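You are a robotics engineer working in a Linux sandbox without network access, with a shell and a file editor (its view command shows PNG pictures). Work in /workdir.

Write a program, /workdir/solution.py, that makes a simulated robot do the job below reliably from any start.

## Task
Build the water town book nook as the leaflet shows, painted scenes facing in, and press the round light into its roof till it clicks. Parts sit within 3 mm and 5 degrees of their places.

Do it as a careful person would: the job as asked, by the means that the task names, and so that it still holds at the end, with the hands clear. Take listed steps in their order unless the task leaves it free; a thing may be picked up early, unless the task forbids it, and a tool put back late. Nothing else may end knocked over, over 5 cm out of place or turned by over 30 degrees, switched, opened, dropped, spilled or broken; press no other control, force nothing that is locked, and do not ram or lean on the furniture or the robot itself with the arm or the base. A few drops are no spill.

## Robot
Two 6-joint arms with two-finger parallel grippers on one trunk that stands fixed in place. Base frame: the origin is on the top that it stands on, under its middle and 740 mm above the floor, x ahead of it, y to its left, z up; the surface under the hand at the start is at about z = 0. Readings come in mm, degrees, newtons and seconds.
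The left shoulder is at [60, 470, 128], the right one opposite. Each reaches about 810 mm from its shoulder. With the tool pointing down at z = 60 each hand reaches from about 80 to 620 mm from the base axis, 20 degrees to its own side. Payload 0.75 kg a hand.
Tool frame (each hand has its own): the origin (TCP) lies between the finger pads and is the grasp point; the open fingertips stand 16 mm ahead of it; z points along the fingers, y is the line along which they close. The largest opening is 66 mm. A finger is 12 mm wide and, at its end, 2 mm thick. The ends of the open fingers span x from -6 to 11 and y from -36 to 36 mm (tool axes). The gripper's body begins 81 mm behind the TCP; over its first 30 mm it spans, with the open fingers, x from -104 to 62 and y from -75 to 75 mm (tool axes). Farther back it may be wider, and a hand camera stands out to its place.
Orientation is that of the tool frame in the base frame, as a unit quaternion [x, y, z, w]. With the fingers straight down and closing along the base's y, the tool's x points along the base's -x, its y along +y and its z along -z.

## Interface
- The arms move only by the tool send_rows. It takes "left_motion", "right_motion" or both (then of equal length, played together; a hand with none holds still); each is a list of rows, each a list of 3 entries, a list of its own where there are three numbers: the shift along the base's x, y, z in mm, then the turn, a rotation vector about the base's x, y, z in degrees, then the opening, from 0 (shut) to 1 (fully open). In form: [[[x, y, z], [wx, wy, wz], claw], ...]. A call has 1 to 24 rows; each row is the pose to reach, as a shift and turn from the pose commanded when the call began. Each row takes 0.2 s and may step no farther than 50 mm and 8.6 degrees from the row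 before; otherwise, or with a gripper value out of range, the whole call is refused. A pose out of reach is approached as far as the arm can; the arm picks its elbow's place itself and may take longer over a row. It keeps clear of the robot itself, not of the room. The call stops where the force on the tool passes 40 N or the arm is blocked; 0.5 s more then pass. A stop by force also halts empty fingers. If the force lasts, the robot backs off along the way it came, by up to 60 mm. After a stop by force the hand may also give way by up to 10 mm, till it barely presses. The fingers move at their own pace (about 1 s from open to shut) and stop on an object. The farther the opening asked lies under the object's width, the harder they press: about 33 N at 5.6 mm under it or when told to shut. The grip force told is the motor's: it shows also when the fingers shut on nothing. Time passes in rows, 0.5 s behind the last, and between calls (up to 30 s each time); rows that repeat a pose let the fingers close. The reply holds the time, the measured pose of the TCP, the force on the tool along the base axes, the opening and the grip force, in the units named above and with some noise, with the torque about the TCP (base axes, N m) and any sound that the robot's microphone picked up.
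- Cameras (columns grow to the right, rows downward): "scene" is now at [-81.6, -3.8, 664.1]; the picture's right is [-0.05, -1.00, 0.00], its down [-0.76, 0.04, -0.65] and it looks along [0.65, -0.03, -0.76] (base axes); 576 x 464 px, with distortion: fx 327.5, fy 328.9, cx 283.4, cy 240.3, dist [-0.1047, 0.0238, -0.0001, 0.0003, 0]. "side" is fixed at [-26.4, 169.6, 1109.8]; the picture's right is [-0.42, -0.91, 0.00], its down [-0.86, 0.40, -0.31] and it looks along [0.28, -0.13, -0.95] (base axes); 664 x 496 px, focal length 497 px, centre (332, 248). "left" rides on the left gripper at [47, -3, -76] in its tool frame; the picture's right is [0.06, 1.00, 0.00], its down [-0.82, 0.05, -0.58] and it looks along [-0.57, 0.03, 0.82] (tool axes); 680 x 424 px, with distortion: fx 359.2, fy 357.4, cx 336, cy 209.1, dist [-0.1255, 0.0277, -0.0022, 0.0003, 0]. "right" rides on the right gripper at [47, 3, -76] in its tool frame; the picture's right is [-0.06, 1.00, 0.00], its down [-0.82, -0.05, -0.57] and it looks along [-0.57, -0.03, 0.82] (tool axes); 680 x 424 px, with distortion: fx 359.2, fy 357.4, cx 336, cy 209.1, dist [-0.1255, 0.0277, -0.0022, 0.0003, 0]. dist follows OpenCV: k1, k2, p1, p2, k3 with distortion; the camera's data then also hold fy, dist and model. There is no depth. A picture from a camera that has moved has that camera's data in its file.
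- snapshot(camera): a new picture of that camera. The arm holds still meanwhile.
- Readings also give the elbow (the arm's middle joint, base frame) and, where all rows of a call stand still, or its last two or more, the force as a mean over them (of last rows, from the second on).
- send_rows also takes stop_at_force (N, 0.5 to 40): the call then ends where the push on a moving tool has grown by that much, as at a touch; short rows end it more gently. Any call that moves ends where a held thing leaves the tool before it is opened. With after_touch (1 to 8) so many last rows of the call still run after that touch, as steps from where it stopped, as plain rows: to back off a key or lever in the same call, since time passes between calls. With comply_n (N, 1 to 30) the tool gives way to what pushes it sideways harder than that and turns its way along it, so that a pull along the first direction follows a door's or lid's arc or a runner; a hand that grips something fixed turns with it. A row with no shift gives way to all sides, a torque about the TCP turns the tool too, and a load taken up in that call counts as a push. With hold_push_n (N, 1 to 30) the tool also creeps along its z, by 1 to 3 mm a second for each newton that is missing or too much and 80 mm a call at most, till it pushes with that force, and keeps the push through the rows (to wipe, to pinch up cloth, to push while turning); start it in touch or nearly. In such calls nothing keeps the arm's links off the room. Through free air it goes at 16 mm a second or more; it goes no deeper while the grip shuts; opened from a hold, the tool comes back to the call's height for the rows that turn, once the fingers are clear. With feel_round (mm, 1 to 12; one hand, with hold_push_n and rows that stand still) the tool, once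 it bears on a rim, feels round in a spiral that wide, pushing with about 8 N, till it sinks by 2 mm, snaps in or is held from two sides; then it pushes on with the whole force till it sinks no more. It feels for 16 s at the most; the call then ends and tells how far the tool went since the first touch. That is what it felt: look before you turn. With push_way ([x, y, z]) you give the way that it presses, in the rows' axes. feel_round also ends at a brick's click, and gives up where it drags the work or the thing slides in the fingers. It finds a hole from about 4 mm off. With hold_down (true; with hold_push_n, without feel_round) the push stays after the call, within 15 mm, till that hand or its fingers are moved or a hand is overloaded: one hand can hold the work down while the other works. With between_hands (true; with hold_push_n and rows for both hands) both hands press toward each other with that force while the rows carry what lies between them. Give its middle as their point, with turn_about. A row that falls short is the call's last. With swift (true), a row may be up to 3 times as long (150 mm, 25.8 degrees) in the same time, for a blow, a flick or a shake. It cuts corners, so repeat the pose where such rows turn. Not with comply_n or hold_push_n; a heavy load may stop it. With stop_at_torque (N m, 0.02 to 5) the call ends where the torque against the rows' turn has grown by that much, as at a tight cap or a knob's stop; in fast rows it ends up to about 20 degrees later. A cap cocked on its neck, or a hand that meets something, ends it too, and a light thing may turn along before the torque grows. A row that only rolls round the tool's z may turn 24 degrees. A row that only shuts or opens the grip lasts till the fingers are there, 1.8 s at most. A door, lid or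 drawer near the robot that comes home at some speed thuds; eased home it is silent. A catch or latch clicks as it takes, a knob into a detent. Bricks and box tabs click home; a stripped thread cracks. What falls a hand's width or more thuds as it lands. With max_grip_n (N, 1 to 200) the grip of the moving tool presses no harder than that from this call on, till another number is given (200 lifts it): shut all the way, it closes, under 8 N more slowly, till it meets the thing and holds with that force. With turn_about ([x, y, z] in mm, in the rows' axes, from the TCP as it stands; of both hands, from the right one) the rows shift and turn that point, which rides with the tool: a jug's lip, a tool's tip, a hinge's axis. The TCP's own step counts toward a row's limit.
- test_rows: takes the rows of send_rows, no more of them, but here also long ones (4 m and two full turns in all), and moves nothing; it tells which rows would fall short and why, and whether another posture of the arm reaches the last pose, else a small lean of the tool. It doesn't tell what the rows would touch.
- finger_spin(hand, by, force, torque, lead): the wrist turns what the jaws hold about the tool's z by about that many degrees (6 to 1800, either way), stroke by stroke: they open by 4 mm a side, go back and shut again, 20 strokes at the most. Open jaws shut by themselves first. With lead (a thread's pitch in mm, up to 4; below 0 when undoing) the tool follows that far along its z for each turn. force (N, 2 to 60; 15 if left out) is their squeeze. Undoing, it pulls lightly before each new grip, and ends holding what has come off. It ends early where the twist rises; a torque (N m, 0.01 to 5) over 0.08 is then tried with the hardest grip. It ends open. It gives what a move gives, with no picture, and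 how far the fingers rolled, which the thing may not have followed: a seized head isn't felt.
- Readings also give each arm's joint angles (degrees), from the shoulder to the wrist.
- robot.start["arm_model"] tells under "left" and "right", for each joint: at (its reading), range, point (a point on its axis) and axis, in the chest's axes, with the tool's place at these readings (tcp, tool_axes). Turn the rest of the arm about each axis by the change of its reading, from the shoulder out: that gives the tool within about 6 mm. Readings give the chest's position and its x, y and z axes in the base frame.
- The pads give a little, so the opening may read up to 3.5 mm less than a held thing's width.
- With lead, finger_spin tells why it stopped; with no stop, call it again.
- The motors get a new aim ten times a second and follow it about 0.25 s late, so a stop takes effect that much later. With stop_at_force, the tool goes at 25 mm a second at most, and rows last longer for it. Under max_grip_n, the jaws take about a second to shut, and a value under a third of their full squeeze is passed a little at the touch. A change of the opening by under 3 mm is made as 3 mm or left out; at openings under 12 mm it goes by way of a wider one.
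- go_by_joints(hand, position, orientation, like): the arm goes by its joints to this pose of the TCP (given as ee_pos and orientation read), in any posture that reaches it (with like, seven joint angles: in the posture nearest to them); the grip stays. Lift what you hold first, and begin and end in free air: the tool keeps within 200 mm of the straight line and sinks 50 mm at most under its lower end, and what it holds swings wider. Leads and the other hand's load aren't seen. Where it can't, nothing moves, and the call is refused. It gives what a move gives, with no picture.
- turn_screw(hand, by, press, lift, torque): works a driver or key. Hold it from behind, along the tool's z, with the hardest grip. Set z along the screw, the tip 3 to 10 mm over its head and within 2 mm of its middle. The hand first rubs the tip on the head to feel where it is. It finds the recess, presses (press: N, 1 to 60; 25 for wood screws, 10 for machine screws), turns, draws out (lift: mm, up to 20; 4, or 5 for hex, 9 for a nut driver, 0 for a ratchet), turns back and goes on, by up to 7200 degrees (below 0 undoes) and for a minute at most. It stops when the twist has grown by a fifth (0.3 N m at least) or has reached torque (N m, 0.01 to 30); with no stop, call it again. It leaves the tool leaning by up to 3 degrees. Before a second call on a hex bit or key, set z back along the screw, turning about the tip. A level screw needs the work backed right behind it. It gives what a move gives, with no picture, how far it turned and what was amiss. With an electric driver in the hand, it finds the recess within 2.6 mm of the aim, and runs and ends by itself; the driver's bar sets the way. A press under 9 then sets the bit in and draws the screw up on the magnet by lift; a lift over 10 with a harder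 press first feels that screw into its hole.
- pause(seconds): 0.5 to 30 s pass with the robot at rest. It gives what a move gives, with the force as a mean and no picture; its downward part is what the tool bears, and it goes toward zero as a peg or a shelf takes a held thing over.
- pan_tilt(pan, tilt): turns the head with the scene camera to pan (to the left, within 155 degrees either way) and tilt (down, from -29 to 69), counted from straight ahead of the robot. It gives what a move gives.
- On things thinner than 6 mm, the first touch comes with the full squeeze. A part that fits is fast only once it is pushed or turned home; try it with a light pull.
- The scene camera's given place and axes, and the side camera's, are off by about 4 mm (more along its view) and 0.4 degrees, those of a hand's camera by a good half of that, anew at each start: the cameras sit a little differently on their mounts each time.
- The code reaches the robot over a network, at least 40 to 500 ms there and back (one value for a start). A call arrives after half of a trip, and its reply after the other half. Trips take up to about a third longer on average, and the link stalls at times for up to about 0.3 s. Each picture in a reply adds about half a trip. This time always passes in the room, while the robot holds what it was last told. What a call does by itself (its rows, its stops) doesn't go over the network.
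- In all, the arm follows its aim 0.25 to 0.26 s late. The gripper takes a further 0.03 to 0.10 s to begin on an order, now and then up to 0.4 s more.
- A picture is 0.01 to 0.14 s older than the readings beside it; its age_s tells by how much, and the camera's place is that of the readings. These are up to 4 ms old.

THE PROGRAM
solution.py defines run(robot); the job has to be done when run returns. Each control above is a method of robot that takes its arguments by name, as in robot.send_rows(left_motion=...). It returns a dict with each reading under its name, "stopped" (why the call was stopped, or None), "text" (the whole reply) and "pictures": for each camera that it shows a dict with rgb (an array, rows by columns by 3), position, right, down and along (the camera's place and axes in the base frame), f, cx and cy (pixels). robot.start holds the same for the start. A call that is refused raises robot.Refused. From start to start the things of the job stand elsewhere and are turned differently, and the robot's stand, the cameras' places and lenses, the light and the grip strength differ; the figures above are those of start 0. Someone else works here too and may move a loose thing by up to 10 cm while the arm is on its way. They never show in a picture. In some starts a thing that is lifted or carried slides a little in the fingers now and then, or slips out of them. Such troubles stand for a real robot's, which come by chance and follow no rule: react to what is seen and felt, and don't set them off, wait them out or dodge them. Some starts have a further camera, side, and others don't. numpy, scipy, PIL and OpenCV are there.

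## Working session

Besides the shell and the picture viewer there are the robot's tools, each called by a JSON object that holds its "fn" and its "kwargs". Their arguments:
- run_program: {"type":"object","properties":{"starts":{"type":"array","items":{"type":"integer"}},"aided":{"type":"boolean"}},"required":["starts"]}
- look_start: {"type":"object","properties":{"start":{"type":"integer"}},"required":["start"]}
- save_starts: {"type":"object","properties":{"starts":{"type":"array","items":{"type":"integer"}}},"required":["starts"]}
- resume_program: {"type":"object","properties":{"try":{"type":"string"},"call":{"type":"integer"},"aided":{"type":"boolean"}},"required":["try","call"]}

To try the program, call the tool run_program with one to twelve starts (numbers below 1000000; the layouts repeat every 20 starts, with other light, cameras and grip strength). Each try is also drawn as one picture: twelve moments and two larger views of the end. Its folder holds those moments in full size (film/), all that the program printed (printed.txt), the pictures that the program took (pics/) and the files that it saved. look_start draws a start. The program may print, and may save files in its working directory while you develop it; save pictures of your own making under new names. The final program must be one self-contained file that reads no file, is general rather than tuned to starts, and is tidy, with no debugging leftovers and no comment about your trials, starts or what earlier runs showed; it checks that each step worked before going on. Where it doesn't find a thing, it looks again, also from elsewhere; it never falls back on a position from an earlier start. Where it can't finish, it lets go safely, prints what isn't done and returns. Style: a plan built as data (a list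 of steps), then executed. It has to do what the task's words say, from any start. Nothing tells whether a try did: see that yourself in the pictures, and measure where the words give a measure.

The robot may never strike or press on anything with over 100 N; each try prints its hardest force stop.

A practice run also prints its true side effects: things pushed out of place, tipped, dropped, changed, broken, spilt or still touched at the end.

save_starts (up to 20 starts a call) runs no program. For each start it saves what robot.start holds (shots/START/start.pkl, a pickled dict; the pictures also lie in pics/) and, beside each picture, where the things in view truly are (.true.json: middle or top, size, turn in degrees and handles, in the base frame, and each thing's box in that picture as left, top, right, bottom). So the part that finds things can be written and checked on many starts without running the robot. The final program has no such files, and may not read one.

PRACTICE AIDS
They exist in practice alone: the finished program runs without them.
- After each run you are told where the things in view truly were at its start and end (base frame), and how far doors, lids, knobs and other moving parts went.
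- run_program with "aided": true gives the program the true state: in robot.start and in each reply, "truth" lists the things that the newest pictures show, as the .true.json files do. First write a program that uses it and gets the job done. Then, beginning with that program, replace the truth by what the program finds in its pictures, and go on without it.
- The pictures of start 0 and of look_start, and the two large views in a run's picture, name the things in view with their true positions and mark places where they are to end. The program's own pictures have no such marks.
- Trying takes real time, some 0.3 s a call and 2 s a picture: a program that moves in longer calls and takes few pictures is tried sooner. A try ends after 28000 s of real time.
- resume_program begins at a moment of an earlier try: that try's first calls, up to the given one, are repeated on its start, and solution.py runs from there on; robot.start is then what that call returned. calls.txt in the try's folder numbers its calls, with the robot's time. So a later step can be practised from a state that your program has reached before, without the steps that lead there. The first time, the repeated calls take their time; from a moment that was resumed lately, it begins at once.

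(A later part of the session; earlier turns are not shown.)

```bash
cd /workdir && cat src/h_arm.py
```

```text
# ------------------------------------------------------------------ the arms

SHOULDERS = {"left": np.array([60.0, 470, 128]), "right": np.array([60.0, -470, 128])}
MOUNTS = {"left": nudge([46.6, -3, -76, *np.radians([-28.11, -26.45, 83.65])]),
          "right": nudge([46.6, 3, -76, *np.radians([-26.85, -28.52, 90.22])])}
FRICTION = np.array([0.24, 0.15, 0.22, 0.1, 0.1, 0.31]) * DEG  # how far each joint trails its aim
DRAG = np.array([0, 0.065, 0.065, 0, 0, 0]) * DEG  # and how much farther for each N m of the arm's own weight
DROOP = np.array([0, 0.14, 0.16, 0.6, 0.33, 0]) * DEG  # how far it gives under each N m of that weight
SCATTER = np.array([0.07, 0.12, 0.12, 0, 0, 0.15]) * DEG  # how much less sure its angle is when it has moved
STIFFNESS = np.array([43, 265, 227, 78, 37, 10])  # N m for a radian


def weight_on_joints(joints):
    """About the torque (N m) with which the arm's own weight turns each joint."""
    upper, fore, link, tool = chain(np.zeros(3), joints)
    elbow, wrist = fore[..., :3, 3], link[..., :3, 3]
    hand = 0.009 * 100 * tool[..., :3, 2]
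    lower = hand + 0.013 * (wrist - elbow)
    whole = lower + 0.021 * elbow
    return np.stack([(np.cross(moment, -UP) * axis).sum(-1) for moment, axis in (
        (0 * hand, UP), (whole, upper[..., :3, 1]), (lower, fore[..., :3, 1]),
        (hand, fore[..., :3, 2]), (hand, link[..., :3, 1]), (0 * hand, UP))], -1)


class Calibration:
    """How an arm truly stands for given readings, learnt from what its camera sees.

    The values are the joints' offsets, the shoulder's shift, the camera's slip on its mount,
    and how far the joints give under weight.
    """
    DOUBT = np.r_[np.array([1, 0.6, 0.6, 2.2, 2.2, 2.2]) * DEG, 8, 6, 1.2, 2, 2, 2.5,
                  np.array([0.3, 0.3, 0.3, 0.05, 0.08, 0.4]) * DEG]
    NOISE = np.diag(np.r_[np.full(3, 0.5), np.full(3, 0.12 * DEG)] ** 2)

    def __init__(self, hand):
        self.hand = hand
        self.values, self.spread = np.zeros(len(self.DOUBT)), np.diag(self.DOUBT**2)
        self.seen, self.mount_seen = [], None

    def offsets(self, read, values=None):
        values = self.values if values is None else values
        return values[:6] + weight_on_joints(read) * values[[15, 15, 16, 17, 17, 17]]

    def shoulder(self, values=None):
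        return SHOULDERS[self.hand] + (self.values if values is None else values)[6:9]

    def mount(self, values=None):
        return MOUNTS[self.hand] @ nudge((self.values if values is None else values)[9:15])

    def camera(self, read, values=None):
        return chain(self.shoulder(values), read + self.offsets(read, values))[3] @ self.mount(values)

    def misses(self, read, cameras):
        """How the cameras lie off those that the values give, and how that changes with each value."""
        def miss(values):
            off = np.linalg.inv(cameras) @ self.camera(read, values)
            return np.c_[off[:, :3, 3], Rotation.from_matrix(off[:, :3, :3]).as_rotvec()]

        here, steps = miss(self.values), 0.01 * self.DOUBT
        return here, np.stack([miss(self.values + step) - here for step in np.diag(steps)], -1) / steps

    def doubt(self, reads):
        """How far the camera may be off, for each of some readings."""
        slopes = self.misses(reads, self.camera(reads))[1]
        return slopes @ self.spread @ slopes.swapaxes(1, 2) + self.NOISE

    def learn(self, read=None, camera=None):
        """Takes in a camera pose that was found at these readings."""
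        if camera is not None:
            self.seen.append((read, camera.pose, np.linalg.inv(camera.spread + self.NOISE)))
        for _ in range(3):
            normal, pull = np.diag(self.DOUBT**-2), -self.values / self.DOUBT**2
            if self.mount_seen is not None:
                slip, firmness = self.mount_seen
                normal[9:15, 9:15] += firmness
                pull[9:15] += firmness @ (slip - self.values[9:15])
            if self.seen:
                reads, cameras, firmness = map(np.array, zip(*self.seen))
                misses, slopes = self.misses(reads, cameras)
                firmness /= 1 + np.einsum("ni,nij,nj->n", misses, firmness, misses)[:, None, None] / 25
                normal += np.einsum("nia,nij,njb->ab", slopes, firmness, slopes)
                pull -= np.einsum("nia,nij,nj->a", slopes, firmness, misses)
            self.spread = np.linalg.inv(normal)
            self.values = self.values + self.spread @ pull


class Arm:
    """One arm. Joint angles and poses are the true ones, unless they are called read or aimed."""

    def __init__(self, robot, hand, room):
        self.robot, self.hand, self.room = robot, hand, room
        self.calibration = Calibration(hand)
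        self.trim = np.zeros(6)  # what the last moves showed the aim to lack
        self.adrift = True  # whether the aim is only guessed
        self.claw, self.load, self.hold = 1.0, None, None
        self.take_in(robot.start)
        self.aim = chain(SHOULDERS[hand], self.read)[3]
        room.arms[hand] = self

    # What the arm is like

    @property
    def other(self):
        return self.room.arms[OTHER[self.hand]]

    @property
    def shoulder(self):
        return self.calibration.shoulder()

    @property
    def joints(self):
        return self.read + self.calibration.offsets(self.read)

    @property
    def pose(self):
        return self.tool(self.joints)

    def tool(self, joints):
        return chain(self.shoulder, joints)[3]

    def solve(self, tools):
        return solve_joints(self.shoulder, tools)

    def levers(self, point):
        """How a point on the tool shifts and turns as each joint turns."""
        upper, fore, link, tool = chain(self.shoulder, self.joints)[:, :3]
        axes = np.array([UP, upper[:, 1], fore[:, 1], fore[:, 2], link[:, 1], tool[:, 2]])
        pivots = np.array([upper, upper, fore, link, link, link])[..., 3]
        return np.c_[np.cross(axes, point - pivots), axes].T

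    def body(self, joints=None):
        """(shape, pose) of the arm's links and of what it holds."""
        upper, fore, _, tool = chain(self.shoulder, self.joints if joints is None else joints)
        body = [(UPPER_ARM_SHAPE, upper), (FOREARM_SHAPE, fore), (PALM, tool),
                (finger_shape(round(self.opening)), tool)]
        return body + ([(self.load.shape, tool @ self.hold)] if self.load else [])

    def balls(self):
        load = [load_balls(self.load.shape, self.hold)] if self.load else []
        return np.vstack([PALM_BALLS, finger_balls(round(self.opening))] + load)

    def lowest(self, joints):
        balls = self.balls()
        return (carry(self.tool(joints), balls)[..., 2] - balls[:, 3]).min(1)

    def clearance(self, joints, obstacles, care, balls=None):
        """The room left in each posture, for the forearm and the whole hand or some of its balls."""
        _, fore, _, tool = chain(self.shoulder, joints)
        balls = self.balls() if balls is None else balls
        centres = np.concatenate([carry(tool, balls), carry(fore, FOREARM_BALLS)], axis=1)
        room = clearance(obstacles, centres, np.r_[balls[:, 3], FOREARM_BALLS[:, 3]], care)
        outer = carry(np.linalg.inv(fore) @ tool, PALM_BALLS[:-3])
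        outer[..., 2] = np.maximum(outer[..., 2] - FOREARM + 20, 0)
        folded = (np.linalg.norm(outer, axis=-1) - PALM_BALLS[:-3, 3]).min(1) < 36
        return np.where(folded, -1, room)

    # Readings

    def take_in(self, reply):
        reading = frame(Rotation.from_quat(reply[f"{self.hand}_orientation"]).as_matrix(),
                        reply[f"{self.hand}_ee_pos"])
        self.read = solve_joints(SHOULDERS[self.hand], reading)
        self.angles = reply[f"{self.hand}_joint angles"]
        self.opening = reply[f"{self.hand}_gripper_width"]

    # Moving

    def aimed(self, joints, way):
        """The joint angles to aim at, so that soft joints going that way come to rest at these."""
        read = joints - self.calibration.offsets(joints)
        weight = weight_on_joints(read)
        return read - DROOP * weight + (FRICTION + DRAG * np.abs(weight)) * way + self.trim

    def call(self, control, **arguments):
        try:
            reply = control(**arguments)
        except self.robot.Refused as refusal:
            raise Trouble(f"the {self.hand} arm refused: {refusal}") from refusal
        self.room.take_in(reply)
        return reply

    def send(self, aims):
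        """Plays a row of aimed joint angles."""
        poses = list(chain(SHOULDERS[self.hand], np.array(aims))[3])
        rows, last = [], self.aim
        for pose in poses:
            mm, degrees = gap(last, pose)
            count = int(max(mm / 46, degrees / 8)) + 1
            rows += [blend(last, pose, (k + 1) / count) for k in range(count)]
            last = pose
        for first in range(0, len(rows), 24):
            some = rows[first:first + 24]
            motion = [[(pose[:3, 3] - self.aim[:3, 3]).tolist(),
                       Rotation.from_matrix(pose[:3, :3] @ self.aim[:3, :3].T).as_rotvec(degrees=True).tolist(),
                       self.claw] for pose in some]
            reply = self.call(self.robot.send_rows, **{f"{self.hand}_motion": motion})
            self.aim = some[-1]
            astray = gap(self.aim, chain(SHOULDERS[self.hand], self.read)[3])[0] > 70
            if reply["stopped"] or astray or "out of reach" in reply["text"]:
                self.aim, self.adrift = chain(SHOULDERS[self.hand], self.aimed(self.joints, 0))[3], True
                raise Trouble(f"the {self.hand} arm stopped: {reply['stopped'] or 'it falls short of its aim'}")

    def restart(self):
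        """Gives the arm a whole new aim where it stands, so that the aim is known again."""
        aim = chain(SHOULDERS[self.hand], self.aimed(self.joints, 0))[3]
        self.call(self.robot.go_by_joints, hand=self.hand, position=aim[:3, 3].tolist(), like=self.angles,
                  orientation=Rotation.from_matrix(aim[:3, :3]).as_quat().tolist())
        self.aim, self.adrift = aim, False

    def follow(self, path, rest=2):
        """Moves through a row of postures, the first of which is where the arm stands."""
        aims, way = [], np.zeros(6)
        for before, joints in zip(path, path[1:]):
            way = np.clip(way + (joints - before) / (0.05 * DEG), -1, 1)
            aims.append(self.aimed(joints, way))
        self.send(aims + aims[-1:] * rest)

    def margin(self):
        """The room to keep on the way: more while the arm is not yet calibrated."""
        return 20 + 22 / (1 + len(self.calibration.seen) ** 2)

    def travel(self, goal):
        """Goes to a posture by a free route."""
        corners = route(self, goal, self.margin())
        if corners is None:
            raise Trouble(f"the {self.hand} arm finds no free way")
        self.take_route(corners)

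    def take_route(self, corners):
        if self.adrift:
            with contextlib.suppress(Trouble):
                self.restart()
        path, self.trim = [corners[0]], np.zeros(6)
        for start, end in zip(corners, corners[1:]):
            (mm, degrees), swing = gap(*self.tool(np.array([start, end]))), np.abs(end - start).max() / DEG
            count = int(max(mm / 36, degrees / 6.5, swing / 6.5, np.linalg.norm((end - start) * LEVERS) / 60)) + 2
            share = np.linspace(0, 1, count + 1)[1:, None]
            path += list(start + (share - 0.1 * np.sin(2 * np.pi * share)) * (end - start))
        self.follow(np.array(path), rest=3)

    def line(self, start, end, step=8):
        """Joint angles along the straight line between two poses of the tool."""
        mm, degrees = gap(start, end)
        shares = np.linspace(0, 1, int(max(mm / step, 4 * degrees / step)) + 2)
        return self.solve(np.array([frame(blend(start, end, share)[:3, :3],
                                          start[:3, 3] + share * (end - start)[:3, 3]) for share in shares]))

    def glide(self, goal, step=12, rest=2):
        """Moves the tool straight to a pose, by a step a row."""
        path = self.line(self.pose, goal, step)
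        if joint_room(path).min() < -4 or np.abs(np.diff(path, axis=0)).max() > 40 * DEG:
            raise Trouble(f"the {self.hand} arm cannot go straight there")
        self.follow(path, rest)

    def wait(self, seconds=0.5):
        self.call(self.robot.pause, seconds=seconds)

    def stay(self, rows=3):
        self.send([solve_joints(SHOULDERS[self.hand], self.aim)] * rows)

    def open_to(self, width):
        self.claw = float(np.clip(width / FULL_OPENING, 0, 1))
        self.stay()

    def miss(self, goal, point):
        """The shift of a point on the tool, and the turn, that would bring the tool to a pose."""
        move = goal @ inv(self.pose)
        return np.r_[apply(move, point) - point, as_six(move)[3:]]

    def ease(self, aim, rows):
        """Shifts the aim little by little."""
        self.send(list(np.linspace(solve_joints(SHOULDERS[self.hand], self.aim), aim, rows + 1)[1:]) + [aim] * 2)

    def steer(self, goal, point, weights, free=True):
        """One small move towards a pose, with no more joints than it takes. In free air it corrects the trim."""
        levers, miss = weights[:, None] * self.levers(point), weights * self.miss(goal, point)

        def outcome(used):
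            change = np.linalg.lstsq(levers * used, miss, rcond=1e-4)[0] * used
            return ((levers @ change - miss) ** 2).sum() + ((levers * SCATTER * used) ** 2).sum(), change

        _, change = min(map(outcome, itertools.product((0, 1), repeat=6)), key=lambda one: one[0])
        joints = self.joints + change
        if joint_room(joints) < -6 or np.abs(change).max() > 30 * DEG:
            raise Trouble(f"the {self.hand} arm does not reach that far")
        self.ease(self.aimed(joints, np.sign(change)), int(np.linalg.norm(levers @ change) / 3) + 1)
        if free:
            self.trim += np.clip(0.35 * (joints - self.joints) * (change != 0), -0.2 * DEG, 0.2 * DEG)

    def settle(self, goal, point, weights, within, tries=4, free=True):
        """Steers till the tool stands at a pose. The point (in the tool's frame) is the one that matters."""
        for _ in range(tries):
            if np.linalg.norm(weights * self.miss(goal, apply(self.pose, point))) < within:
                break
            self.steer(goal, apply(self.pose, point), weights, free)

    def bear(self, point, newtons):
        """Presses straight down through a point, with no push to the side."""
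        torques = -newtons * self.levers(point)[2] / 1000
        self.ease(self.aimed(self.joints, np.where(np.abs(torques) > 0.5, np.sign(torques), 0)) + torques / STIFFNESS, 4)
```

```bash
cd /workdir && cat src/l_fitting.py src/n_plan.py src/j_skills.py
```

```text
# ------------------------------------------------------------------ putting a held part into its place

class Study:
    """Some parts and the plinth, fitted together to some views. Each part lies at the end of a row of poses."""

    def __init__(self, room, views, links, seats):
        self.plinth, self.seats = room.plinth, seats
        self.links = {**links, room.plinth: [room.plinth.pose]}
        self.links.update({seat: [Unknown(seat.pose, *seat.play)] for seat in seats})
        unknowns = [link for row in self.links.values() for link in row if isinstance(link, Unknown)]
        self.unknowns = list(dict.fromkeys(unknowns + [view.camera for view in views]))
        self.sights = [sight for view in views for sight in self.sights_in(view)]

    def sights_in(self, view):
        return [view.sight(part.shape, links, part.foot) for part, links in self.links.items()]

    def pose(self, part):
        return links_of(self.links[part])[0]

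    def fit(self, reaches=(9, 4, 3)):
        fit(self.sights, self.unknowns, reaches)

    def match(self, parts):
        shapes = [part.foot or part.shape for part in parts]
        return match_of([sight for sight in self.sights if sight.shape in shapes])

    def shows(self, part):
        """Whether a part and what it goes onto were found."""
        return self.match([part]) > 0.33 and self.match([self.plinth] + self.seats) > 0.35

    def seated(self, part):
        return self.shows(part) and part.sits(self.pose(part), self.goal(part))

    def doubts(self, part, views):
        """How far a part's tips would be in doubt, with each of these views added."""
        points = part.tips if len(part.tips) > 1 else circle(12, 0, 2)
        tips = np.repeat(apply(self.pose(part), points), 3, axis=0)
        ways = np.tile(np.diag([1, 1, 0.5]), (len(points), 1))
        slopes = slopes_of(self.links[part], tips, ways, self.unknowns)
        for seat in self.seats:
            slopes -= slopes_of(self.links[seat], tips, ways, self.unknowns) / len(self.seats)
        known, doubts = firmness_of(self.unknowns) + sum(sight.firmness(self.unknowns) for sight in self.sights), []
        for view in views:
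            firmness = (block_diag(known, firmness_of([view.camera]))
                        + sum(sight.firmness(self.unknowns + [view.camera]) for sight in self.sights_in(view)))
            doubts.append(np.trace(slopes @ np.linalg.inv(firmness)[:-6, :-6] @ slopes.T) / len(points))
        return np.sqrt(doubts)

    def goal(self, part):
        """Where a part belongs, shifted as far as the tops of its seats are off their places."""
        def middle(poses):
            tops = np.vstack([apply(pose, seat.top) for seat, pose in zip(self.seats, poses)])
            return (tops.min(0) + tops.max(0)) / 2

        goal = part.goal_near(self.plinth, self.pose(part))
        if not self.seats or part in self.seats:
            return goal
        off = (middle([inv(self.plinth.pose) @ self.pose(seat) for seat in self.seats])
               - middle([seat.place for seat in self.seats]))
        return shift(*self.plinth.pose[:3, :3] @ off) @ goal


class Fitting:
    """One hand puts what it holds into its place, while the other hand's camera watches.

    Heights are those of the part's tips over the mouths of their holes.
    """
    TWISTS = ((0, 4), (-4, 8), (-8, 0))  # tried on a part whose turn is hard to see

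    def __init__(self, scout, arm, seats, goal):
        self.scout, self.eyes, self.arm, self.seats, self.goal = scout, scout.eyes, arm, seats, goal
        self.part, self.helper, self.earlier = arm.load, arm.other, []
        self.weights = np.r_[1, 1, 0.4, np.full(3, max(20, 0.5 * self.part.shape.radius))]

    @property
    def pose(self):
        return self.arm.pose @ self.arm.hold

    @property
    def height(self):
        return self.part.misses(self.pose, self.goal)[:, 2].max() - self.part.depth

    def tool(self, height, aside=0.0, twist=0.0):
        offset = aside * self.scout.plinth.pose[:3, :2] @ self.part.aside + (self.part.depth + height) * UP
        return shift(*offset) @ self.goal @ turn("z", twist) @ inv(self.arm.hold)

    def settle(self, height, aside=0.0, twist=0.0, within=0.8, tries=4):
        tip = apply(self.arm.hold, self.part.tip)
        self.arm.settle(self.tool(height, aside, twist), tip, self.weights, within, tries, free=height > 0)

    def bear(self, newtons):
        self.arm.bear(apply(self.pose, self.part.tip), newtons)

    def study(self, views, give=1.0):
        """The first of the views is the holding hand's own."""
        slip = Unknown(np.eye(4), give * np.array([2, 1, 2]), give * np.array([1.2, 4, 1]))
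        roll = [Unknown(np.eye(4), 0.01, (0.01, 0.01, 8))] * bool(self.part.foot)
        return Study(self.scout.room, views, {self.part: views[0].tool + [slip, self.arm.hold] + roll}, self.seats)

    def post_helper(self, known=()):
        """Brings the helper's camera to a good place, out of the holding hand's way."""
        arm, tool = self.arm, self.tool(-self.part.depth)
        later = [thing for pose in (tool, tool @ APPROACH[-1]) for thing in arm.body(arm.solve(pose))]
        study = self.study(self.eyes.imagine(arm, arm.joints[None]) + list(known))
        self.scout.post(self.helper, study, self.part, self.goal, self.earlier, later)

    def sight(self, count=1, give=1.0):
        """Measures how the part stands and where it has to go: by so many views of the helper, or more in doubt."""
        self.arm.wait()
        views = []
        for _ in range(3):
            if views:
                self.earlier.append(views[-1])
                self.post_helper(views)
            views.append(self.eyes.take(self.helper.hand))
            if len(views) >= count:
                study = self.study([self.eyes.take(self.arm.hand)] + views, give)
                study.fit((9, 4, 3) if give < 2 else (22, 10, 4, 3))
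                if study.shows(self.part):
                    break
        else:
            raise Trouble(f"the cameras do not make out the held {self.part.name}")
        pose = study.pose(self.part)
        if self.part.foot:
            was = heading(inv(pose) @ self.pose)
            pose = self.eyes.roll(self.part, pose @ turn("z", was), views, 8 if count > 1 else 3)
        self.arm.hold, self.goal = inv(self.arm.pose) @ pose, study.goal(self.part)

    def dive(self, twist):
        """Lowers the part with a light push. Lifts it again unless it goes in, and tells which."""
        self.settle(2, 0.06, twist)
        self.settle(-3, 0, twist, tries=1)
        self.bear(6)
        if -4.5 < self.height < -1.5:
            self.bear(8)
        if self.height < -4.5:
            self.settle(-self.part.depth, 0, twist, tries=2)
            self.bear(7)
            self.sight()
            if self.part.is_in(self.pose, self.goal):
                return True
        self.arm.glide(shift(z=6 - self.part.misses(self.pose, self.goal)[:, 2].min() + self.part.depth) @ self.arm.pose, 4)
        return False

    def enter(self):
        self.arm.travel(self.arm.solve(self.tool(20, 1)))
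        self.post_helper()
        self.sight(give=2.5)
        self.settle(8, 1, within=1.5)
        if any(self.part.aside):
            self.settle(5, 0.3, within=1.2)
        for twists in self.TWISTS:
            self.settle(4, 0.1, within=1.2)
            self.sight(2)
            if any(self.dive(twist if self.part.foot else 0) for twist in twists):
                return
        raise Trouble(f"the {self.part.name} does not go in")

    def run(self):
        """Leaves the part home and upright, with no strain in the arm."""
        if not self.part.is_in(self.pose, self.goal):
            self.enter()
        for newtons in (8, 12, 16):
            if self.height > 2 - self.part.depth:
                self.bear(newtons)
        if self.part.clips:
            middle = apply(self.arm.hold, self.part.shape.middle + 25 * UP)
            self.arm.settle(self.tool(-self.part.depth), middle, np.array([1, 1, 0.2, 70, 70, 40]), 0.9, 3, free=False)
        self.bear(0)


# ------------------------------------------------------------------ the plan

@dataclass
class Step:
    part: str
    onto: tuple = ()  # what it rests on, if not the plinth
    clicks: bool = False  # whether it has to be pressed till it clicks


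PLAN = [
    Step("tree"),
    Step("pagoda"),
    Step("bridge"),
    Step("boat"),
    Step("lamp"),
    Step("sky"),
    Step("green wall"),
    Step("red wall"),
    Step("gate"),
    Step("beam", onto=("green wall", "red wall")),
    Step("roof", onto=("sky", "green wall", "red wall", "gate")),
    Step("light", onto=("roof",), clicks=True),
]


def run(robot):
    builder, to_do = Builder(robot), list(PLAN)
    try:
        builder.survey()
        while to_do and builder.do(to_do[0]):
            to_do.pop(0)
    except Trouble as trouble:
        print(trouble)
    builder.finish()
    print("Not done: " + ", ".join(step.part for step in to_do) if to_do else "The book nook is built.")


# ------------------------------------------------------------------ getting to know the robot and the table

PARKED = {"left": np.array([-8, -30, 105, 0, 80, 0]) * DEG, "right": np.array([8, -30, 105, 0, 80, 0]) * DEG}
LARGE_FIRST = ("sky", "green wall", "red wall", "gate", "roof", "leaflet",
               "tree", "pagoda", "bridge", "beam", "light", "lamp", "boat")


def viewpoints(arm, target, distances, elevations, margin, count=2500, obstacles=None):
    """Free postures in which the arm's camera sees a point between its open fingers."""
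    low, high = zip((-180, 180), elevations, (-180, 180), (-14, 2), distances)
    about, elevation, roll, aside, distance = RNG.uniform(low, high, (count, 5)).T
    rays = spin("z", about * DEG) @ spin("y", (90 + elevation) * DEG) @ spin("z", roll * DEG)
    cameras = np.tile(np.eye(4), (count, 1, 1))
    cameras[:, :3, :3] = rays @ spin("x", aside * DEG)
    cameras[:, :3, 3] = target - distance[:, None] * rays[..., 2]
    joints = arm.solve(cameras @ inv(arm.calibration.mount()))
    joints = joints[(joint_room(joints) > 6) & (np.abs(joints[:, 3]) < 100 * DEG)][:count // 10]
    obstacles = arm.room.obstacles(arm) if obstacles is None else obstacles
    return joints[arm.clearance(joints, obstacles, care=margin + 1) > margin]


def effort(start, ends):
    return np.linalg.norm((ends - start) * LEVERS, axis=-1)


def novelty_costs(eyes, earlier):
    """What speaks against each place for a camera, because earlier views were taken near it."""
    return sum(2 * np.exp(-((eyes - view.camera.pose[:3, 3]) ** 2).sum(1) / 150**2) for view in earlier)


class Scout:
    """Moves the cameras about, to calibrate the arms and to find things."""

    def __init__(self, robot):
        self.robot, self.room = robot, Room()
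        self.arms = [Arm(robot, hand, self.room) for hand in HANDS]
        self.eyes = Eyes(robot, self.room)
        self.plinth = self.room.plinth

    def park(self, arm):
        if effort(arm.joints, PARKED[arm.hand]) > 60:
            arm.travel(PARKED[arm.hand])

    def nearest_arm(self, point):
        """The arm that is nearer to a point. The other one makes room."""
        arm = min(self.arms, key=lambda arm: np.linalg.norm(arm.shoulder - point))
        self.park(arm.other)
        return arm

    def go_to_one(self, arm, postures, costs):
        """Goes to the cheapest posture that has a free route."""
        for k in np.argsort(costs)[:4]:
            corners = route(arm, postures[k], arm.margin())
            if corners is not None:
                arm.take_route(corners)
                return
        raise Trouble(f"the {arm.hand} arm finds no place to look from")

    def find_plinth(self):
        for pan, tilt in ((0, 52), (20, 56), (-20, 56), (0, 40)):
            self.robot.pan_tilt(pan=pan, tilt=tilt)
            view = self.eyes.take("scene")
            match, pose = self.eyes.search(self.plinth, [view])
            if match > 0.15:
                self.plinth.pose = shift(*pose[:2, 3], PLINTH_TOP) @ turn("z", heading(pose))
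                self.eyes.balance(view)
                return
        raise Trouble("the plinth is not to be seen")

    def calibrate(self, arm, count, distances):
        """Looks at the plinth from the postures that teach the most."""
        views = []
        for _ in range(2 * count):
            postures = viewpoints(arm, self.plinth.pose[:3, 3], distances, (40, 85), arm.margin() + 5)
            gain = np.linalg.slogdet(arm.calibration.doubt(postures))[1]
            self.go_to_one(arm, postures, effort(arm.joints, postures) / 350 - gain)
            view = self.eyes.take(arm.hand)
            if self.eyes.orient(view):
                self.eyes.balance(view)
                arm.calibration.learn(view.read, view.camera)
                views.append(view)
                if len(views) == count:
                    self.find_fingers(arm, views)
                    return views
        raise Trouble(f"the {arm.hand} camera does not find the plinth")

    def find_fingers(self, arm, views):
        """Learns from the fingers in its own pictures how the camera sits on the hand."""
        mount = Unknown(MOUNTS[arm.hand], (2, 2, 3), 0.3)
        sights = [Sight(view.picture, [mount], view.fingers, []) for view in views]
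        fit(sights, [mount], (24, 12, 5, 3))
        if match_of(sights) > 0.55:
            arm.calibration.mount_seen = (as_six(inv(mount.guess) @ mount.pose),
                                          np.linalg.inv(mount.spread + Calibration.NOISE / 2))
            arm.calibration.learn()

    def in_sight(self, eye, points, without=()):
        """Which points no known thing hides from the eye."""
        hidden = [shape.hides(inv(pose)[:3, :3] @ eye + inv(pose)[:3, 3], apply(inv(pose), points))
                  for shape, pose in self.room.things(without) if shape is not self.room.board]
        return ~np.any(hidden, axis=0)

    def look_over(self, arm, target, earlier=(), distances=(230, 400)):
        """A view of what is around a point, from above and from another side than the earlier ones."""
        postures = viewpoints(arm, target, distances, (50, 90), arm.margin() + 5)
        eyes = (arm.tool(postures) @ arm.calibration.mount())[:, :3, 3]
        costs = effort(arm.joints, postures) / 500 + novelty_costs(eyes, earlier)
        costs += [4 * np.mean(~self.in_sight(eye, target + circle(25, 20, 6))) for eye in eyes]
        arm.claw = 1.0
        self.go_to_one(arm, postures, costs)
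        return self.eyes.take(arm.hand)

    def post(self, arm, study, part, pose, earlier, later=()):
        """Brings a camera to where it adds most to the study of a part that is to stand at this pose."""
        target = apply(pose, part.tip) + (part.depth + part.shape.radius / 5) * UP
        postures = viewpoints(arm, target, (110 + part.shape.radius / 2, 300), (10, 65), arm.margin() + 3, 8000,
                              self.room.obstacles(arm) + list(later))[:70]
        views = self.eyes.imagine(arm, postures)
        novelty = novelty_costs(np.reshape([view.camera.pose[:3, 3] for view in views], (-1, 3)), earlier)
        arm.claw = 1.0
        self.go_to_one(arm, postures,
                       3 * np.log(study.doubts(part, views)) + novelty / 4 + effort(arm.joints, postures) / 2000)

    def least_seen(self, views):
        """The point near the board that the views show worst."""
        points = apply(self.plinth.pose, RNG.uniform((-210, -480, -10), (290, 480, -10), (600, 3)))
        leaflet, seen = self.room.parts["leaflet"], np.zeros(len(points))
        for view in views:
            eye = view.camera.pose[:3, 3]
            seen += (view.picture.shows(view.pixels(points)) * self.in_sight(eye, points)
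                     / np.linalg.norm(points - eye, axis=1) ** 2)
        if leaflet.pose is not None:
            seen[leaflet.shape.distances(apply(inv(leaflet.pose), points), 60) < 50] = np.inf
        return points[seen.argmin()]

    def find(self, parts, views, rounds=6):
        """Finds parts on the table, and takes more views while some are missing."""
        self.room.searching = True
        for attempt in range(rounds + 1):
            leads = []
            for part in parts:
                if part.pose is None:
                    match, pose = self.eyes.search(part, views)
                    if match > part.sure:
                        part.found_at(pose)
                    else:
                        leads.append(apply(pose, part.shape.middle) * (1, 1, 0))
            if not leads or attempt == rounds:
                break
            for target in (leads[attempt % len(leads)], self.least_seen(views)):
                with contextlib.suppress(Trouble):
                    views.append(self.look_over(self.nearest_arm(target), target, views))
        self.room.searching = False

    def survey(self):
        """Calibrates both arms and finds all the parts."""
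        for arm in self.arms:
            self.park(arm)
        self.find_plinth()
        views = [self.eyes.take("scene")]
        for arm in self.arms:
            views += self.calibrate(arm, 5, (260, 400))
            for x, y in ((520, 200), (220, 200), (300, 420), (540, 420)):
                with contextlib.suppress(Trouble):
                    views.append(self.look_over(arm, np.array([x, y * np.sign(arm.shoulder[1]), 0])))
            self.park(arm)
        self.find([self.room.parts[name] for name in LARGE_FIRST], views)
```

```bash
cd /workdir && cat src/g_room.py src/f_body.py && cat dev/trace.py dev/g5.py dev/ed.py; ls runs | tail -30
```

```text
# ------------------------------------------------------------------ the room and ways through it

TABLE = ((40, 770), (-640, 640))
LEVERS = np.array([620, 560, 480, 230, 280, 140])  # how far a joint's turn moves the hand, at most
SAFE_HEIGHT = 125
WALL = Shape([(block((TABLE[0][1] + 20, 1200), 2400, (0, 1200)), "any")], spacing=500)
UNSEEN_TALL = Shape([(block((170, 900), 1300, (0, 178)), "any"), (block((540, 900), 1300, (0, 270)), "any")],
                    spacing=500)
UNSEEN_LOW = Shape([(block((130, 900), 1300, (0, 100)), "any")], spacing=500)


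class Room:
    """All that is known to stand on the table."""

    def __init__(self):
        self.parts = kit()
        self.plinth = self.parts["plinth"]
        self.board = board_shape()
        self.arms = {}
        self.searching, self.clicked = True, False

    def take_in(self, reply):
        for arm in self.arms.values():
            arm.take_in(reply)
        self.clicked |= any(sound in str(reply.get("heard")) for sound in ("snap", "click"))

    def things(self, without=()):
        """(shape, pose) of the board and of each part that is not in a hand."""
        things = [(part.shape, part.pose) for part in self.parts.values()
                  if part.pose is not None and part.state != "held" and part not in without]
        return things + [(self.board, self.plinth.pose)] * (self.plinth.pose is not None)

    def obstacles(self, arm, without=()):
        missing = [part.shape.half[2] for part in self.parts.values() if part.pose is None and part not in without]
        unseen = [UNSEEN_TALL if max(missing) > 60 else UNSEEN_LOW] if missing and self.searching else []
        fixed = [(shape, np.eye(4)) for shape in [WALL, MAST] + unseen]
        feet = [(FOOT_ZONE, shift(*shoulder)) for shoulder in SHOULDERS.values()]
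        return self.things(without) + fixed + feet + arm.other.body()

    def floor(self, points):
        """The height of the plinth, the board or the table under some points."""
        if self.plinth.pose is None:
            return np.full(np.shape(points)[:-1], BOARD_TOP)
        local = apply(inv(self.plinth.pose), points)
        over = [(np.abs(local - shape.middle) < shape.half)[..., :2].all(-1) for shape in (self.plinth.shape, self.board)]
        return np.select(over, (PLINTH_TOP, BOARD_TOP))

    def put_down(self, shape, pose, fall=np.inf):
        """The pose moved up, or down by a fall at most, till the shape touches what is under it."""
        corners = apply(pose, shape.corners)
        floor = self.floor(corners[:, None] + circle(3, 0, 4)).min(1)
        return shift(z=max((floor - corners[:, 2]).max(), -fall)) @ pose


def clearance(obstacles, centres, radii, care=30):
    """For each set of balls, the least distance to the table and the obstacles, up to care."""
    points, radii = centres.reshape(-1, 3), np.tile(radii, len(centres))
    room = np.minimum(points[:, 2] - radii, care)
    if len(points):
        low, high = (points - radii[:, None]).min(0) - care, (points + radii[:, None]).max(0) + care
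        for shape, pose in obstacles:
            middle, half = apply(pose, shape.middle), np.abs(pose[:3, :3]) @ shape.half
            if (middle + half > low).all() and (middle - half < high).all():
                room = np.minimum(room, shape.distances(apply(inv(pose), points), radii + room) - radii)
    return room.reshape(centres.shape[:2]).min(1, initial=care)


def carry(poses, balls):
    """The centres of balls that ride on each of some poses."""
    return balls[:, :3] @ poses[:, :3, :3].swapaxes(1, 2) + poses[:, None, :3, 3]


def straight(start, end, step):
    """Joint angles from one posture to another, so that the hand moves by about a step at most."""
    count = int(np.linalg.norm((end - start) * LEVERS) / step) + 1
    return np.linspace(start, end, count + 1)


def route(arm, goal, margin):
    """Postures that lead the arm to the goal, clear of everything and high where it can; or None."""
    obstacles, ends = arm.room.obstacles(arm), np.array([arm.joints, goal])
    at_ends = np.minimum(arm.clearance(ends, obstacles, care=margin), margin) - 1.5

    def needed(joints):
        away = np.linalg.norm((joints[:, None] - ends) * LEVERS, axis=-1)
        return np.minimum((at_ends + 0.12 * np.maximum(away - 15, 0)).min(1), margin - 0.1)

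    def lifted(tool):
        inward = unit((arm.shoulder - tool[:3, 3]) * (1, 1, 0))
        return [shift(*(up * UP + back * way)) @ tool for up in (0, 35, 80, 140, 210)
                for back, way in ((0, inward), (60, -tool[:3, 2]), (70, inward), (160, inward)) if up or back]

    nodes = np.vstack([ends, arm.solve(np.array([pose for tool in arm.tool(ends) for pose in lifted(tool)]))])
    for count in (25, 120, 300):
        share = RNG.uniform(size=(count, 1))
        spare = share * ends[0] + (1 - share) * ends[1] + RNG.normal(size=(count, 6)) * count**0.5 * 2 * DEG
        spare[:, 1] -= RNG.uniform(0, 40, count) * DEG
        nodes = np.vstack([nodes, spare])
        usable = joint_room(nodes) > 0
        usable[usable] = arm.clearance(nodes[usable], obstacles, care=margin) > needed(nodes[usable])
        usable[:2] = True
        nodes = nodes[usable]
        lowest = arm.lowest(nodes)
        places = arm.tool(nodes)[:, :2, 3]
        sweep = np.linalg.norm(places[:, None] - places, axis=-1) + 80 * np.abs(nodes[:, None] - nodes)[..., 3:].sum(-1)
        cost = (70 + np.linalg.norm((nodes[:, None] - nodes) * LEVERS, axis=-1)
                + sweep * np.maximum(SAFE_HEIGHT - np.minimum(lowest[:, None], lowest), 0) / 20)
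        free = set()
        for _ in range(2 * count):
            lengths, before = dijkstra(cost, indices=1, return_predecessors=True)
            if np.isinf(lengths[0]):
                break
            way = [0]
            while way[-1] != 1:
                way.append(before[way[-1]])
            for a, b in zip(way, way[1:]):
                steps = straight(nodes[a], nodes[b], 0.7 * margin)
                if (a, b) not in free and (arm.clearance(steps, obstacles, care=margin) < needed(steps)).any():
                    cost[a, b] = cost[b, a] = np.inf
                    break
                free.add((a, b))
            else:
                return nodes[way]
    return None


# ------------------------------------------------------------------ the robot's body

FULL_OPENING, FINGER_TIP, PAD_MIDDLE = 66, 16, 2.7
FINGER = np.array([(16, -2.4, 7.8, 0, 2), (-60, -23.2, 25.5, 4, 26)])  # z, then from and to in x and y
PALM = Shape([(block((-26, 30), 150, (-113, -81)), "finger"), (block(60, 62, (-215, -113)), "finger"),
              (block((-104, -26), 48, (-138, -92)), "finger"), (block((30, 62), 22, (-100, -64)), "finger")], spacing=50)
FOREARM_SHAPE = Shape([(block(56, 84, (-30, FOREARM + 20)), "finger")], spacing=50)
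UPPER_ARM_SHAPE = Shape([(block((-30, 30), 90, (0, 300)), "finger"), (block((-30, 85), 90, (270, 330)), "finger")],
                        spacing=50)
FOOT = Shape([(turned([(105, -128), (105, -105), (70, -55), (70, 25)], 12), "finger")], spacing=50)
FOOT_ZONE = Shape([(turned([(122, -128), (122, -95), (95, -50), (95, 50)], 16), "finger")],
                  spacing=50)  # the robot lets no hand come nearer to an arm's foot
MAST = Shape([(turned([(62, 0), (62, 60), (45, 90)], 12, (-10, 0)), "finger"),
              (block((-130, 25), 70, (0, 600)), "finger")], spacing=50)
PALM_BALLS = np.array([(x, y, -97, 22) for x in (-10, 14) for y in (-58, -29, 0, 29, 58)]
                      + [(-82, 0, -112, 34), (-48, 0, -125, 28), (47, 0, -82, 20)]
                      + [(0, 0, z, 42) for z in (-135, -168, -200)], float)
FOREARM_BALLS = np.array([(0, 0, z, 45) for z in range(0, 280, 45)], float)


@functools.cache
def finger_shape(opening):
    """Both fingers, at an opening in whole millimetres."""
    base = (-81, -23.2, 20, 4, 26)
    shape = Shape([(np.vstack([block((back, front), side * (opening / 2 + np.array([inner, outer])), (z, z))
                               for z, back, front, inner, outer in [*FINGER, base]]), "finger")
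                   for side in (-1, 1)], spacing=3)
    shape.sharp[:] = False
    return shape


@functools.cache
def finger_balls(opening):
    """Balls (centre, radius) that fill the fingers, in the tool's frame."""
    balls = []
    for z in (15, 12, 8, 3, -3, -10, -18, -28, -40, -54, -70):
        back, front, inner, outer = (np.interp(z, FINGER[::-1, 0], FINGER[::-1, k]) for k in range(1, 5))
        radius = (outer - inner) / 2
        balls += [(x, side * (opening / 2 + inner + radius), z, radius * 1.1)
                  for x in np.linspace(back + 0.7 * radius, front - 0.7 * radius, 3) for side in (-1, 1)]
    return np.array(balls)


@functools.cache
def cover(shape):
    """Points all over a shape."""
    axes = [np.linspace(-half, half, 1 + 2 * int(np.ceil(half / 14))) for half in shape.half]
    grid = np.stack(np.meshgrid(*axes), -1).reshape(-1, 3) + shape.middle
    points = np.vstack([shape.points, grid[shape.depths(grid).min(1) < 0.1]])
    points = points[np.argsort(-np.linalg.norm(points - shape.middle, axis=1))]
    return points[np.unique(np.round(points / 9), axis=0, return_index=True)[1]]


def load_balls(shape, hold):
    """Balls that cover a held shape; hold is its pose in the tool's frame."""
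    return np.c_[apply(hold, cover(shape)), np.ones(len(cover(shape)))]


NAMES={'plinth':'nook plinth','leaflet':'book nook leaflet','tree':'willow tree','pagoda':'red pagoda','bridge':'arched bridge','boat':'canal boat','lamp':'lamp post','sky':'night sky panel','green wall':'green side wall','red wall':'red side wall','gate':'moon gate panel','beam':'lantern beam','roof':'nook roof','light':'round light'}
# dev-only tracing: overlays and short notes
def _closeup(sights, centre, span, box=330):
    s0 = sights[0]; p = s0.picture; im = np.ascontiguousarray((255 * np.clip(p.rgb / 255., 0, 1) ** .7).astype(np.uint8)[:, :, ::-1])
    cam = links_of(s0.camera)[0]; q = apply(inv(cam), centre); c = p.pixels(q); z = box / (span * p.focal / np.linalg.norm(q))
    f = -1 if cam[2, 1] > 0 else 1
    M = np.array([[f * z, 0, box / 2 - f * z * c[0]], [0, f * z, box / 2 - f * z * c[1]]]); out = cv2.warpAffine(im, M, (box, box), flags=cv2.INTER_CUBIC)
    for s in sights:
        e = s.edges(1500)
        if not len(e): continue
        o, st = e.evidence(p, 3); good = (st * np.exp(-.5 * o**2)).max(1)
        for u, g in zip(e.pixels @ M[:, :2].T + M[:, 2], good): cv2.circle(out, (int(round(u[0])), int(round(u[1]))), 0, (0, 255, 0) if g > .25 else (255, 0, 255), -1)
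    return out
TR = {'n': 0, 'log': open('trace.txt', 'w'), 'b': None}
def note(*a, loud=False):
    b = TR['b']; t = ' '.join(str(x) for x in a)
    TR['log'].write('%4d %6.1f %s\n' % (len(b.robot.log), b.robot.clock, t)); TR['log'].flush()
    if loud: print(t)
def _wrap(cls, name, after=None, before=None):
    f = getattr(cls, name)
    def g(self, *a, **k):
        if before: before(self, *a, **k)
        try: r = f(self, *a, **k)
        except Trouble as e:
            if not getattr(e, 'noted', 0): note('TROUBLE in', name, e); e.noted = 1
            raise
        if after: after(self, r, *a, **k)
        return r
    setattr(cls, name, g)
def _six(s): return '%s %s' % (s[:3].round(1), (s[3:] / DEG).round(1))
def _save(ims, label):
    TR['n'] += 1; im = np.hstack(ims); cv2.putText(im, '%d %s' % (TR['n'], label), (3, 14), 0, .45, (0, 255, 255), 1); cv2.imwrite('o%03d.jpg' % TR['n'], im)
def _truth(st, part):
    T = {t['name']: t for e in TR['b'].robot.log[-3:] for t in e[2].get('truth', [])}; t = T.get(NAMES[part.name]); p = T.get('nook plinth')
    if not (t and p): return ''
    mine = inv(st.plinth.pose) @ st.pose(part)
    return 'ERR %s %.0f' % ((apply(mine, part.shape.middle) - np.array(t['centre']) + p['centre'] + (0, 0, 11)).round(1), (heading(mine) - t['yaw'] + p['yaw'] + 45) % 90 - 45)
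def _lean(st, s): return (apply(inv(st.plinth.pose @ s.place) @ st.pose(s), s.top) - s.top).mean(0)[0].round(1).item()
def _study(st, r, *a, **k):
    part = next(iter(st.links)); pose = st.pose(part); centre = (apply(pose, part.tip) + apply(pose, part.shape.middle)) / 2
    if part is st.plinth: centre = centre + 100 * UP
    m = [st.match([part]), st.match([st.plinth] + st.seats)]; pics = list(dict.fromkeys(s.picture for s in st.sights))
    _save([_closeup([s for s in st.sights if s.picture is p], centre, 60 + 1.7 * part.shape.radius) for p in pics], '%s %.2f %.2f' % (part.name, *m))
    g = st.goal(part); cams = list(dict.fromkeys(s.camera[0] for s in st.sights)); R = st.plinth.pose[:3, :3].T
    note('  study o%d' % TR['n'], np.round(m, 2), 'tip', (R @ (apply(pose, part.tip) - apply(g, part.tip))).round(1), (R @ as_six(pose @ inv(g))[3:] / DEG).round(1), _truth(st, part),
         'slip', *[_six(as_six(u.pose)) for u in st.links[part] if isinstance(u, Unknown) and u not in cams][:1], 'cam', [np.linalg.norm(as_six(inv(c.guess) @ c.pose)[:3]).round(1).item() for c in cams],
         *(['lean', [_lean(st, s) for s in st.seats]] if st.seats else []))
def _locate(b, part, views, *a, **k):
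    try: _loc(b, part, views, *a, **k)
    finally:
        v = views[-1]; _save([_closeup([v.sight(part.shape, [part.pose])], apply(part.pose, part.shape.middle), 40 + 2 * part.shape.radius)], '%s %.2f' % (part.name, TR['match']))
        note('  locate o%d' % TR['n'], round(TR['match'], 2), _six(as_six(inv(TR['p']) @ part.pose)))
_loc, Builder.locate, _mo = Builder.locate, _locate, match_of
def match_of(s): TR['match'] = _mo(s); return TR['match']
def _force(a): return np.array(TR['b'].robot.log[-1][2][a.hand + '_wrist_force'])
_wrap(Study, 'fit', _study)
_wrap(Builder, 'locate', None, lambda b, part, *a, **k: TR.update(p=part.pose))
_wrap(Arm, 'steer', lambda a, r, goal, point, w, *x: note('    steer', a.hand[0], _six(TR['m']), '->', _six(a.miss(goal, apply(a.pose, TR['pt']))), 'F', _force(a)),
      lambda a, goal, point, w, *x: TR.update(m=a.miss(goal, point), pt=apply(inv(a.pose), point)))
_wrap(Arm, 'bear', lambda a, r, point, n, **k: note('    bear', n, 'moved', (apply(a.pose, TR['pt']) - point).round(1), (as_six(a.pose @ inv(TR['p0']))[3:] / DEG).round(1), 'F', _force(a), 'w', a.opening),
      lambda a, point, n, **k: TR.update(pt=apply(inv(a.pose), point), p0=a.pose))
_wrap(Arm, 'open_to', lambda a, r, w: note('    open', a.hand[0], w, '->', a.opening))
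_wrap(Builder, 'plan_move', lambda b, m, part: note('move', part.name, m.arm.hand, 'cost %.1f' % m.cost, 'lean', round(np.arccos(-m.tool[2, 2]) / DEG), 'final' if m.final else m.target[:3, 3].round()))
def _post(f, r, *a):
    e = apply(inv(f.scout.plinth.pose), (f.helper.pose @ f.helper.calibration.mount())[:3, 3]) - apply(inv(f.scout.plinth.pose) @ f.goal, f.part.tip)
    note('  helper az %.0f el %.0f d %.0f' % (np.arctan2(e[1], e[0]) / DEG, np.arctan2(e[2], np.hypot(*e[:2])) / DEG, np.linalg.norm(e)))
_wrap(Fitting, 'post_helper', _post)
_wrap(Fitting, 'dive', lambda f, r, twist: note('  DIVE', f.part.name, twist, r, 'q3 %.0f' % (f.arm.joints[2] / DEG)))
_wrap(Builder, 'judge', lambda b, r, st, part: note('CHECK', part.name, part.state, _six(as_six(inv(st.goal(part)) @ st.pose(part))), loud=part.state != 'placed'))
_wrap(Scout, 'find', lambda b, r, parts, views, **k: note('found', len(views), 'views; missing', [p.name for p in parts if p.pose is None]))
_wrap(Eyes, 'roll', lambda e, r, part, pose, views, d: (_save([_closeup([v.sight(part.shape, [r], part.foot)], apply(r, (0, 0, 10)), 45) for v in views], 'roll'), note('  roll o%d' % TR['n'], round(heading(inv(pose) @ r), 1))))
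for _n in ('take', 'let_go', 'lay_down', 'recover', 'find_again', 'read_roll', 'advance', 'inspect', 'press', 'check'): _wrap(Builder, _n, None, lambda *a, _n=_n, **k: note(' ', _n))
_wrap(Fitting, 'run')
def save_state(b, name):
    pickle.dump({'calls': len(b.robot.log) - 1, 'gains': b.eyes.gains, 'parts': {n: (p.pose, p.state) for n, p in b.room.parts.items()},
                 'arms': {a.hand: dict(cal=(a.calibration.values, a.calibration.spread, a.calibration.seen, a.calibration.mount_seen), aim=a.aim, trim=a.trim, claw=a.claw) for a in b.arms}}, open('state_%s.pkl' % name.replace(' ', '_'), 'wb'))
# dump of all studies, for offline refitting
def _state(b):
    return {'gains': dict(b.eyes.gains), 'parts': {n: (p.pose, p.state) for n, p in b.room.parts.items()},
            'arms': {a.hand: dict(values=a.calibration.values, spread=a.calibration.spread, read=a.read, opening=a.opening, load=a.load and a.load.name, hold=a.hold) for a in b.arms}}
TR['studies'] = []
def _took(e, view, name): view.dump = (len(TR['b'].robot.log) - 1, name, _state(TR['b']))
_wrap(Eyes, 'take', _took)
def _made(st, r, room, views, links, seats): st.dump = dict(views=[getattr(v, 'dump', None) for v in views], part=[p.name for p in links], seats=[s.name for s in seats], state=_state(TR['b']))
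_wrap(Study, '__init__', _made)
def _fitted(st, r, reaches=(9, 4, 3)):
    T = {t['name']: t for e in TR['b'].robot.log[-3:] for t in e[2].get('truth', [])}
    TR['studies'].append(dict(st.dump, reaches=reaches, n=TR['n'], truth=T)); pickle.dump(TR['studies'], open('studies.pkl', 'wb'))
_wrap(Study, 'fit', _fitted)
# g5.py RUN STATE PART: plans a move from a saved state
exec(open('/workdir/dev/lib.py').read())
run,state,name=sys.argv[1:4]
S=pickle.load(open(f'/workdir/runs/{run}/state_{state}.pkl','rb')); L=pickle.load(open(f'/workdir/runs/{run}/log.pkl','rb'))
b=Builder(Feed(L[0][2])); b.room.searching=False
for n,(p,s) in S['parts'].items(): b.room.parts[n].pose,b.room.parts[n].state=p,s
for a in b.arms: c=a.calibration; c.values,c.spread,c.seen,c.mount_seen=S['arms'][a.hand]['cal']; a.read=PARKED[a.hand].copy()
b.park=lambda a:None; part=b.room.parts[name]; P0=part.pose; print(apply(P0,[(0,0,0),(0,0,96)]))
for k in range(int(sys.argv[4])):
    part.pose=P0@nudge(np.r_[RNG.normal(size=3)*1.,RNG.normal(size=3)*np.array([1,1,20 if part.foot else 1])*DEG]) if k else P0
    t=time.time()
    try: m=b.plan_move(part); print(m.arm.hand,round(m.cost,1),m.grip.point,m.grip.spare,m.final,m.target[:3,3],'lean %.0f'%(np.arccos(-(part.pose@m.tool)[2,2])/DEG),round(time.time()-t))
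    except Trouble as e: print(e)
def ed(f,*pairs):
    p='/workdir/'+f; s=open(p).read()
    for a,b in zip(pairs[::2],pairs[1::2]):
        if isinstance(a,tuple): i=s.index(a[0]); j=s.index(a[1],i) if a[1] else len(s); s=s[:i]+b+s[j:]
        else: assert s.count(a)==1,(f,a,s.count(a)); s=s.replace(a,b)
    open(p,'w').write(s)
011_start8
012_start100
012_start103
012_start104
012_start109
012_start110
012_start111
012_start112
012_start113
012_start114
012_start115
012_start116
012_start118
013_start201
013_start204
013_start208
013_start211
013_start216
013_start217
013_start218
013_start219
014_start18
015_start302
015_start305
015_start307
015_start311
015_start316
015_start318
015_start418
015_start518
```

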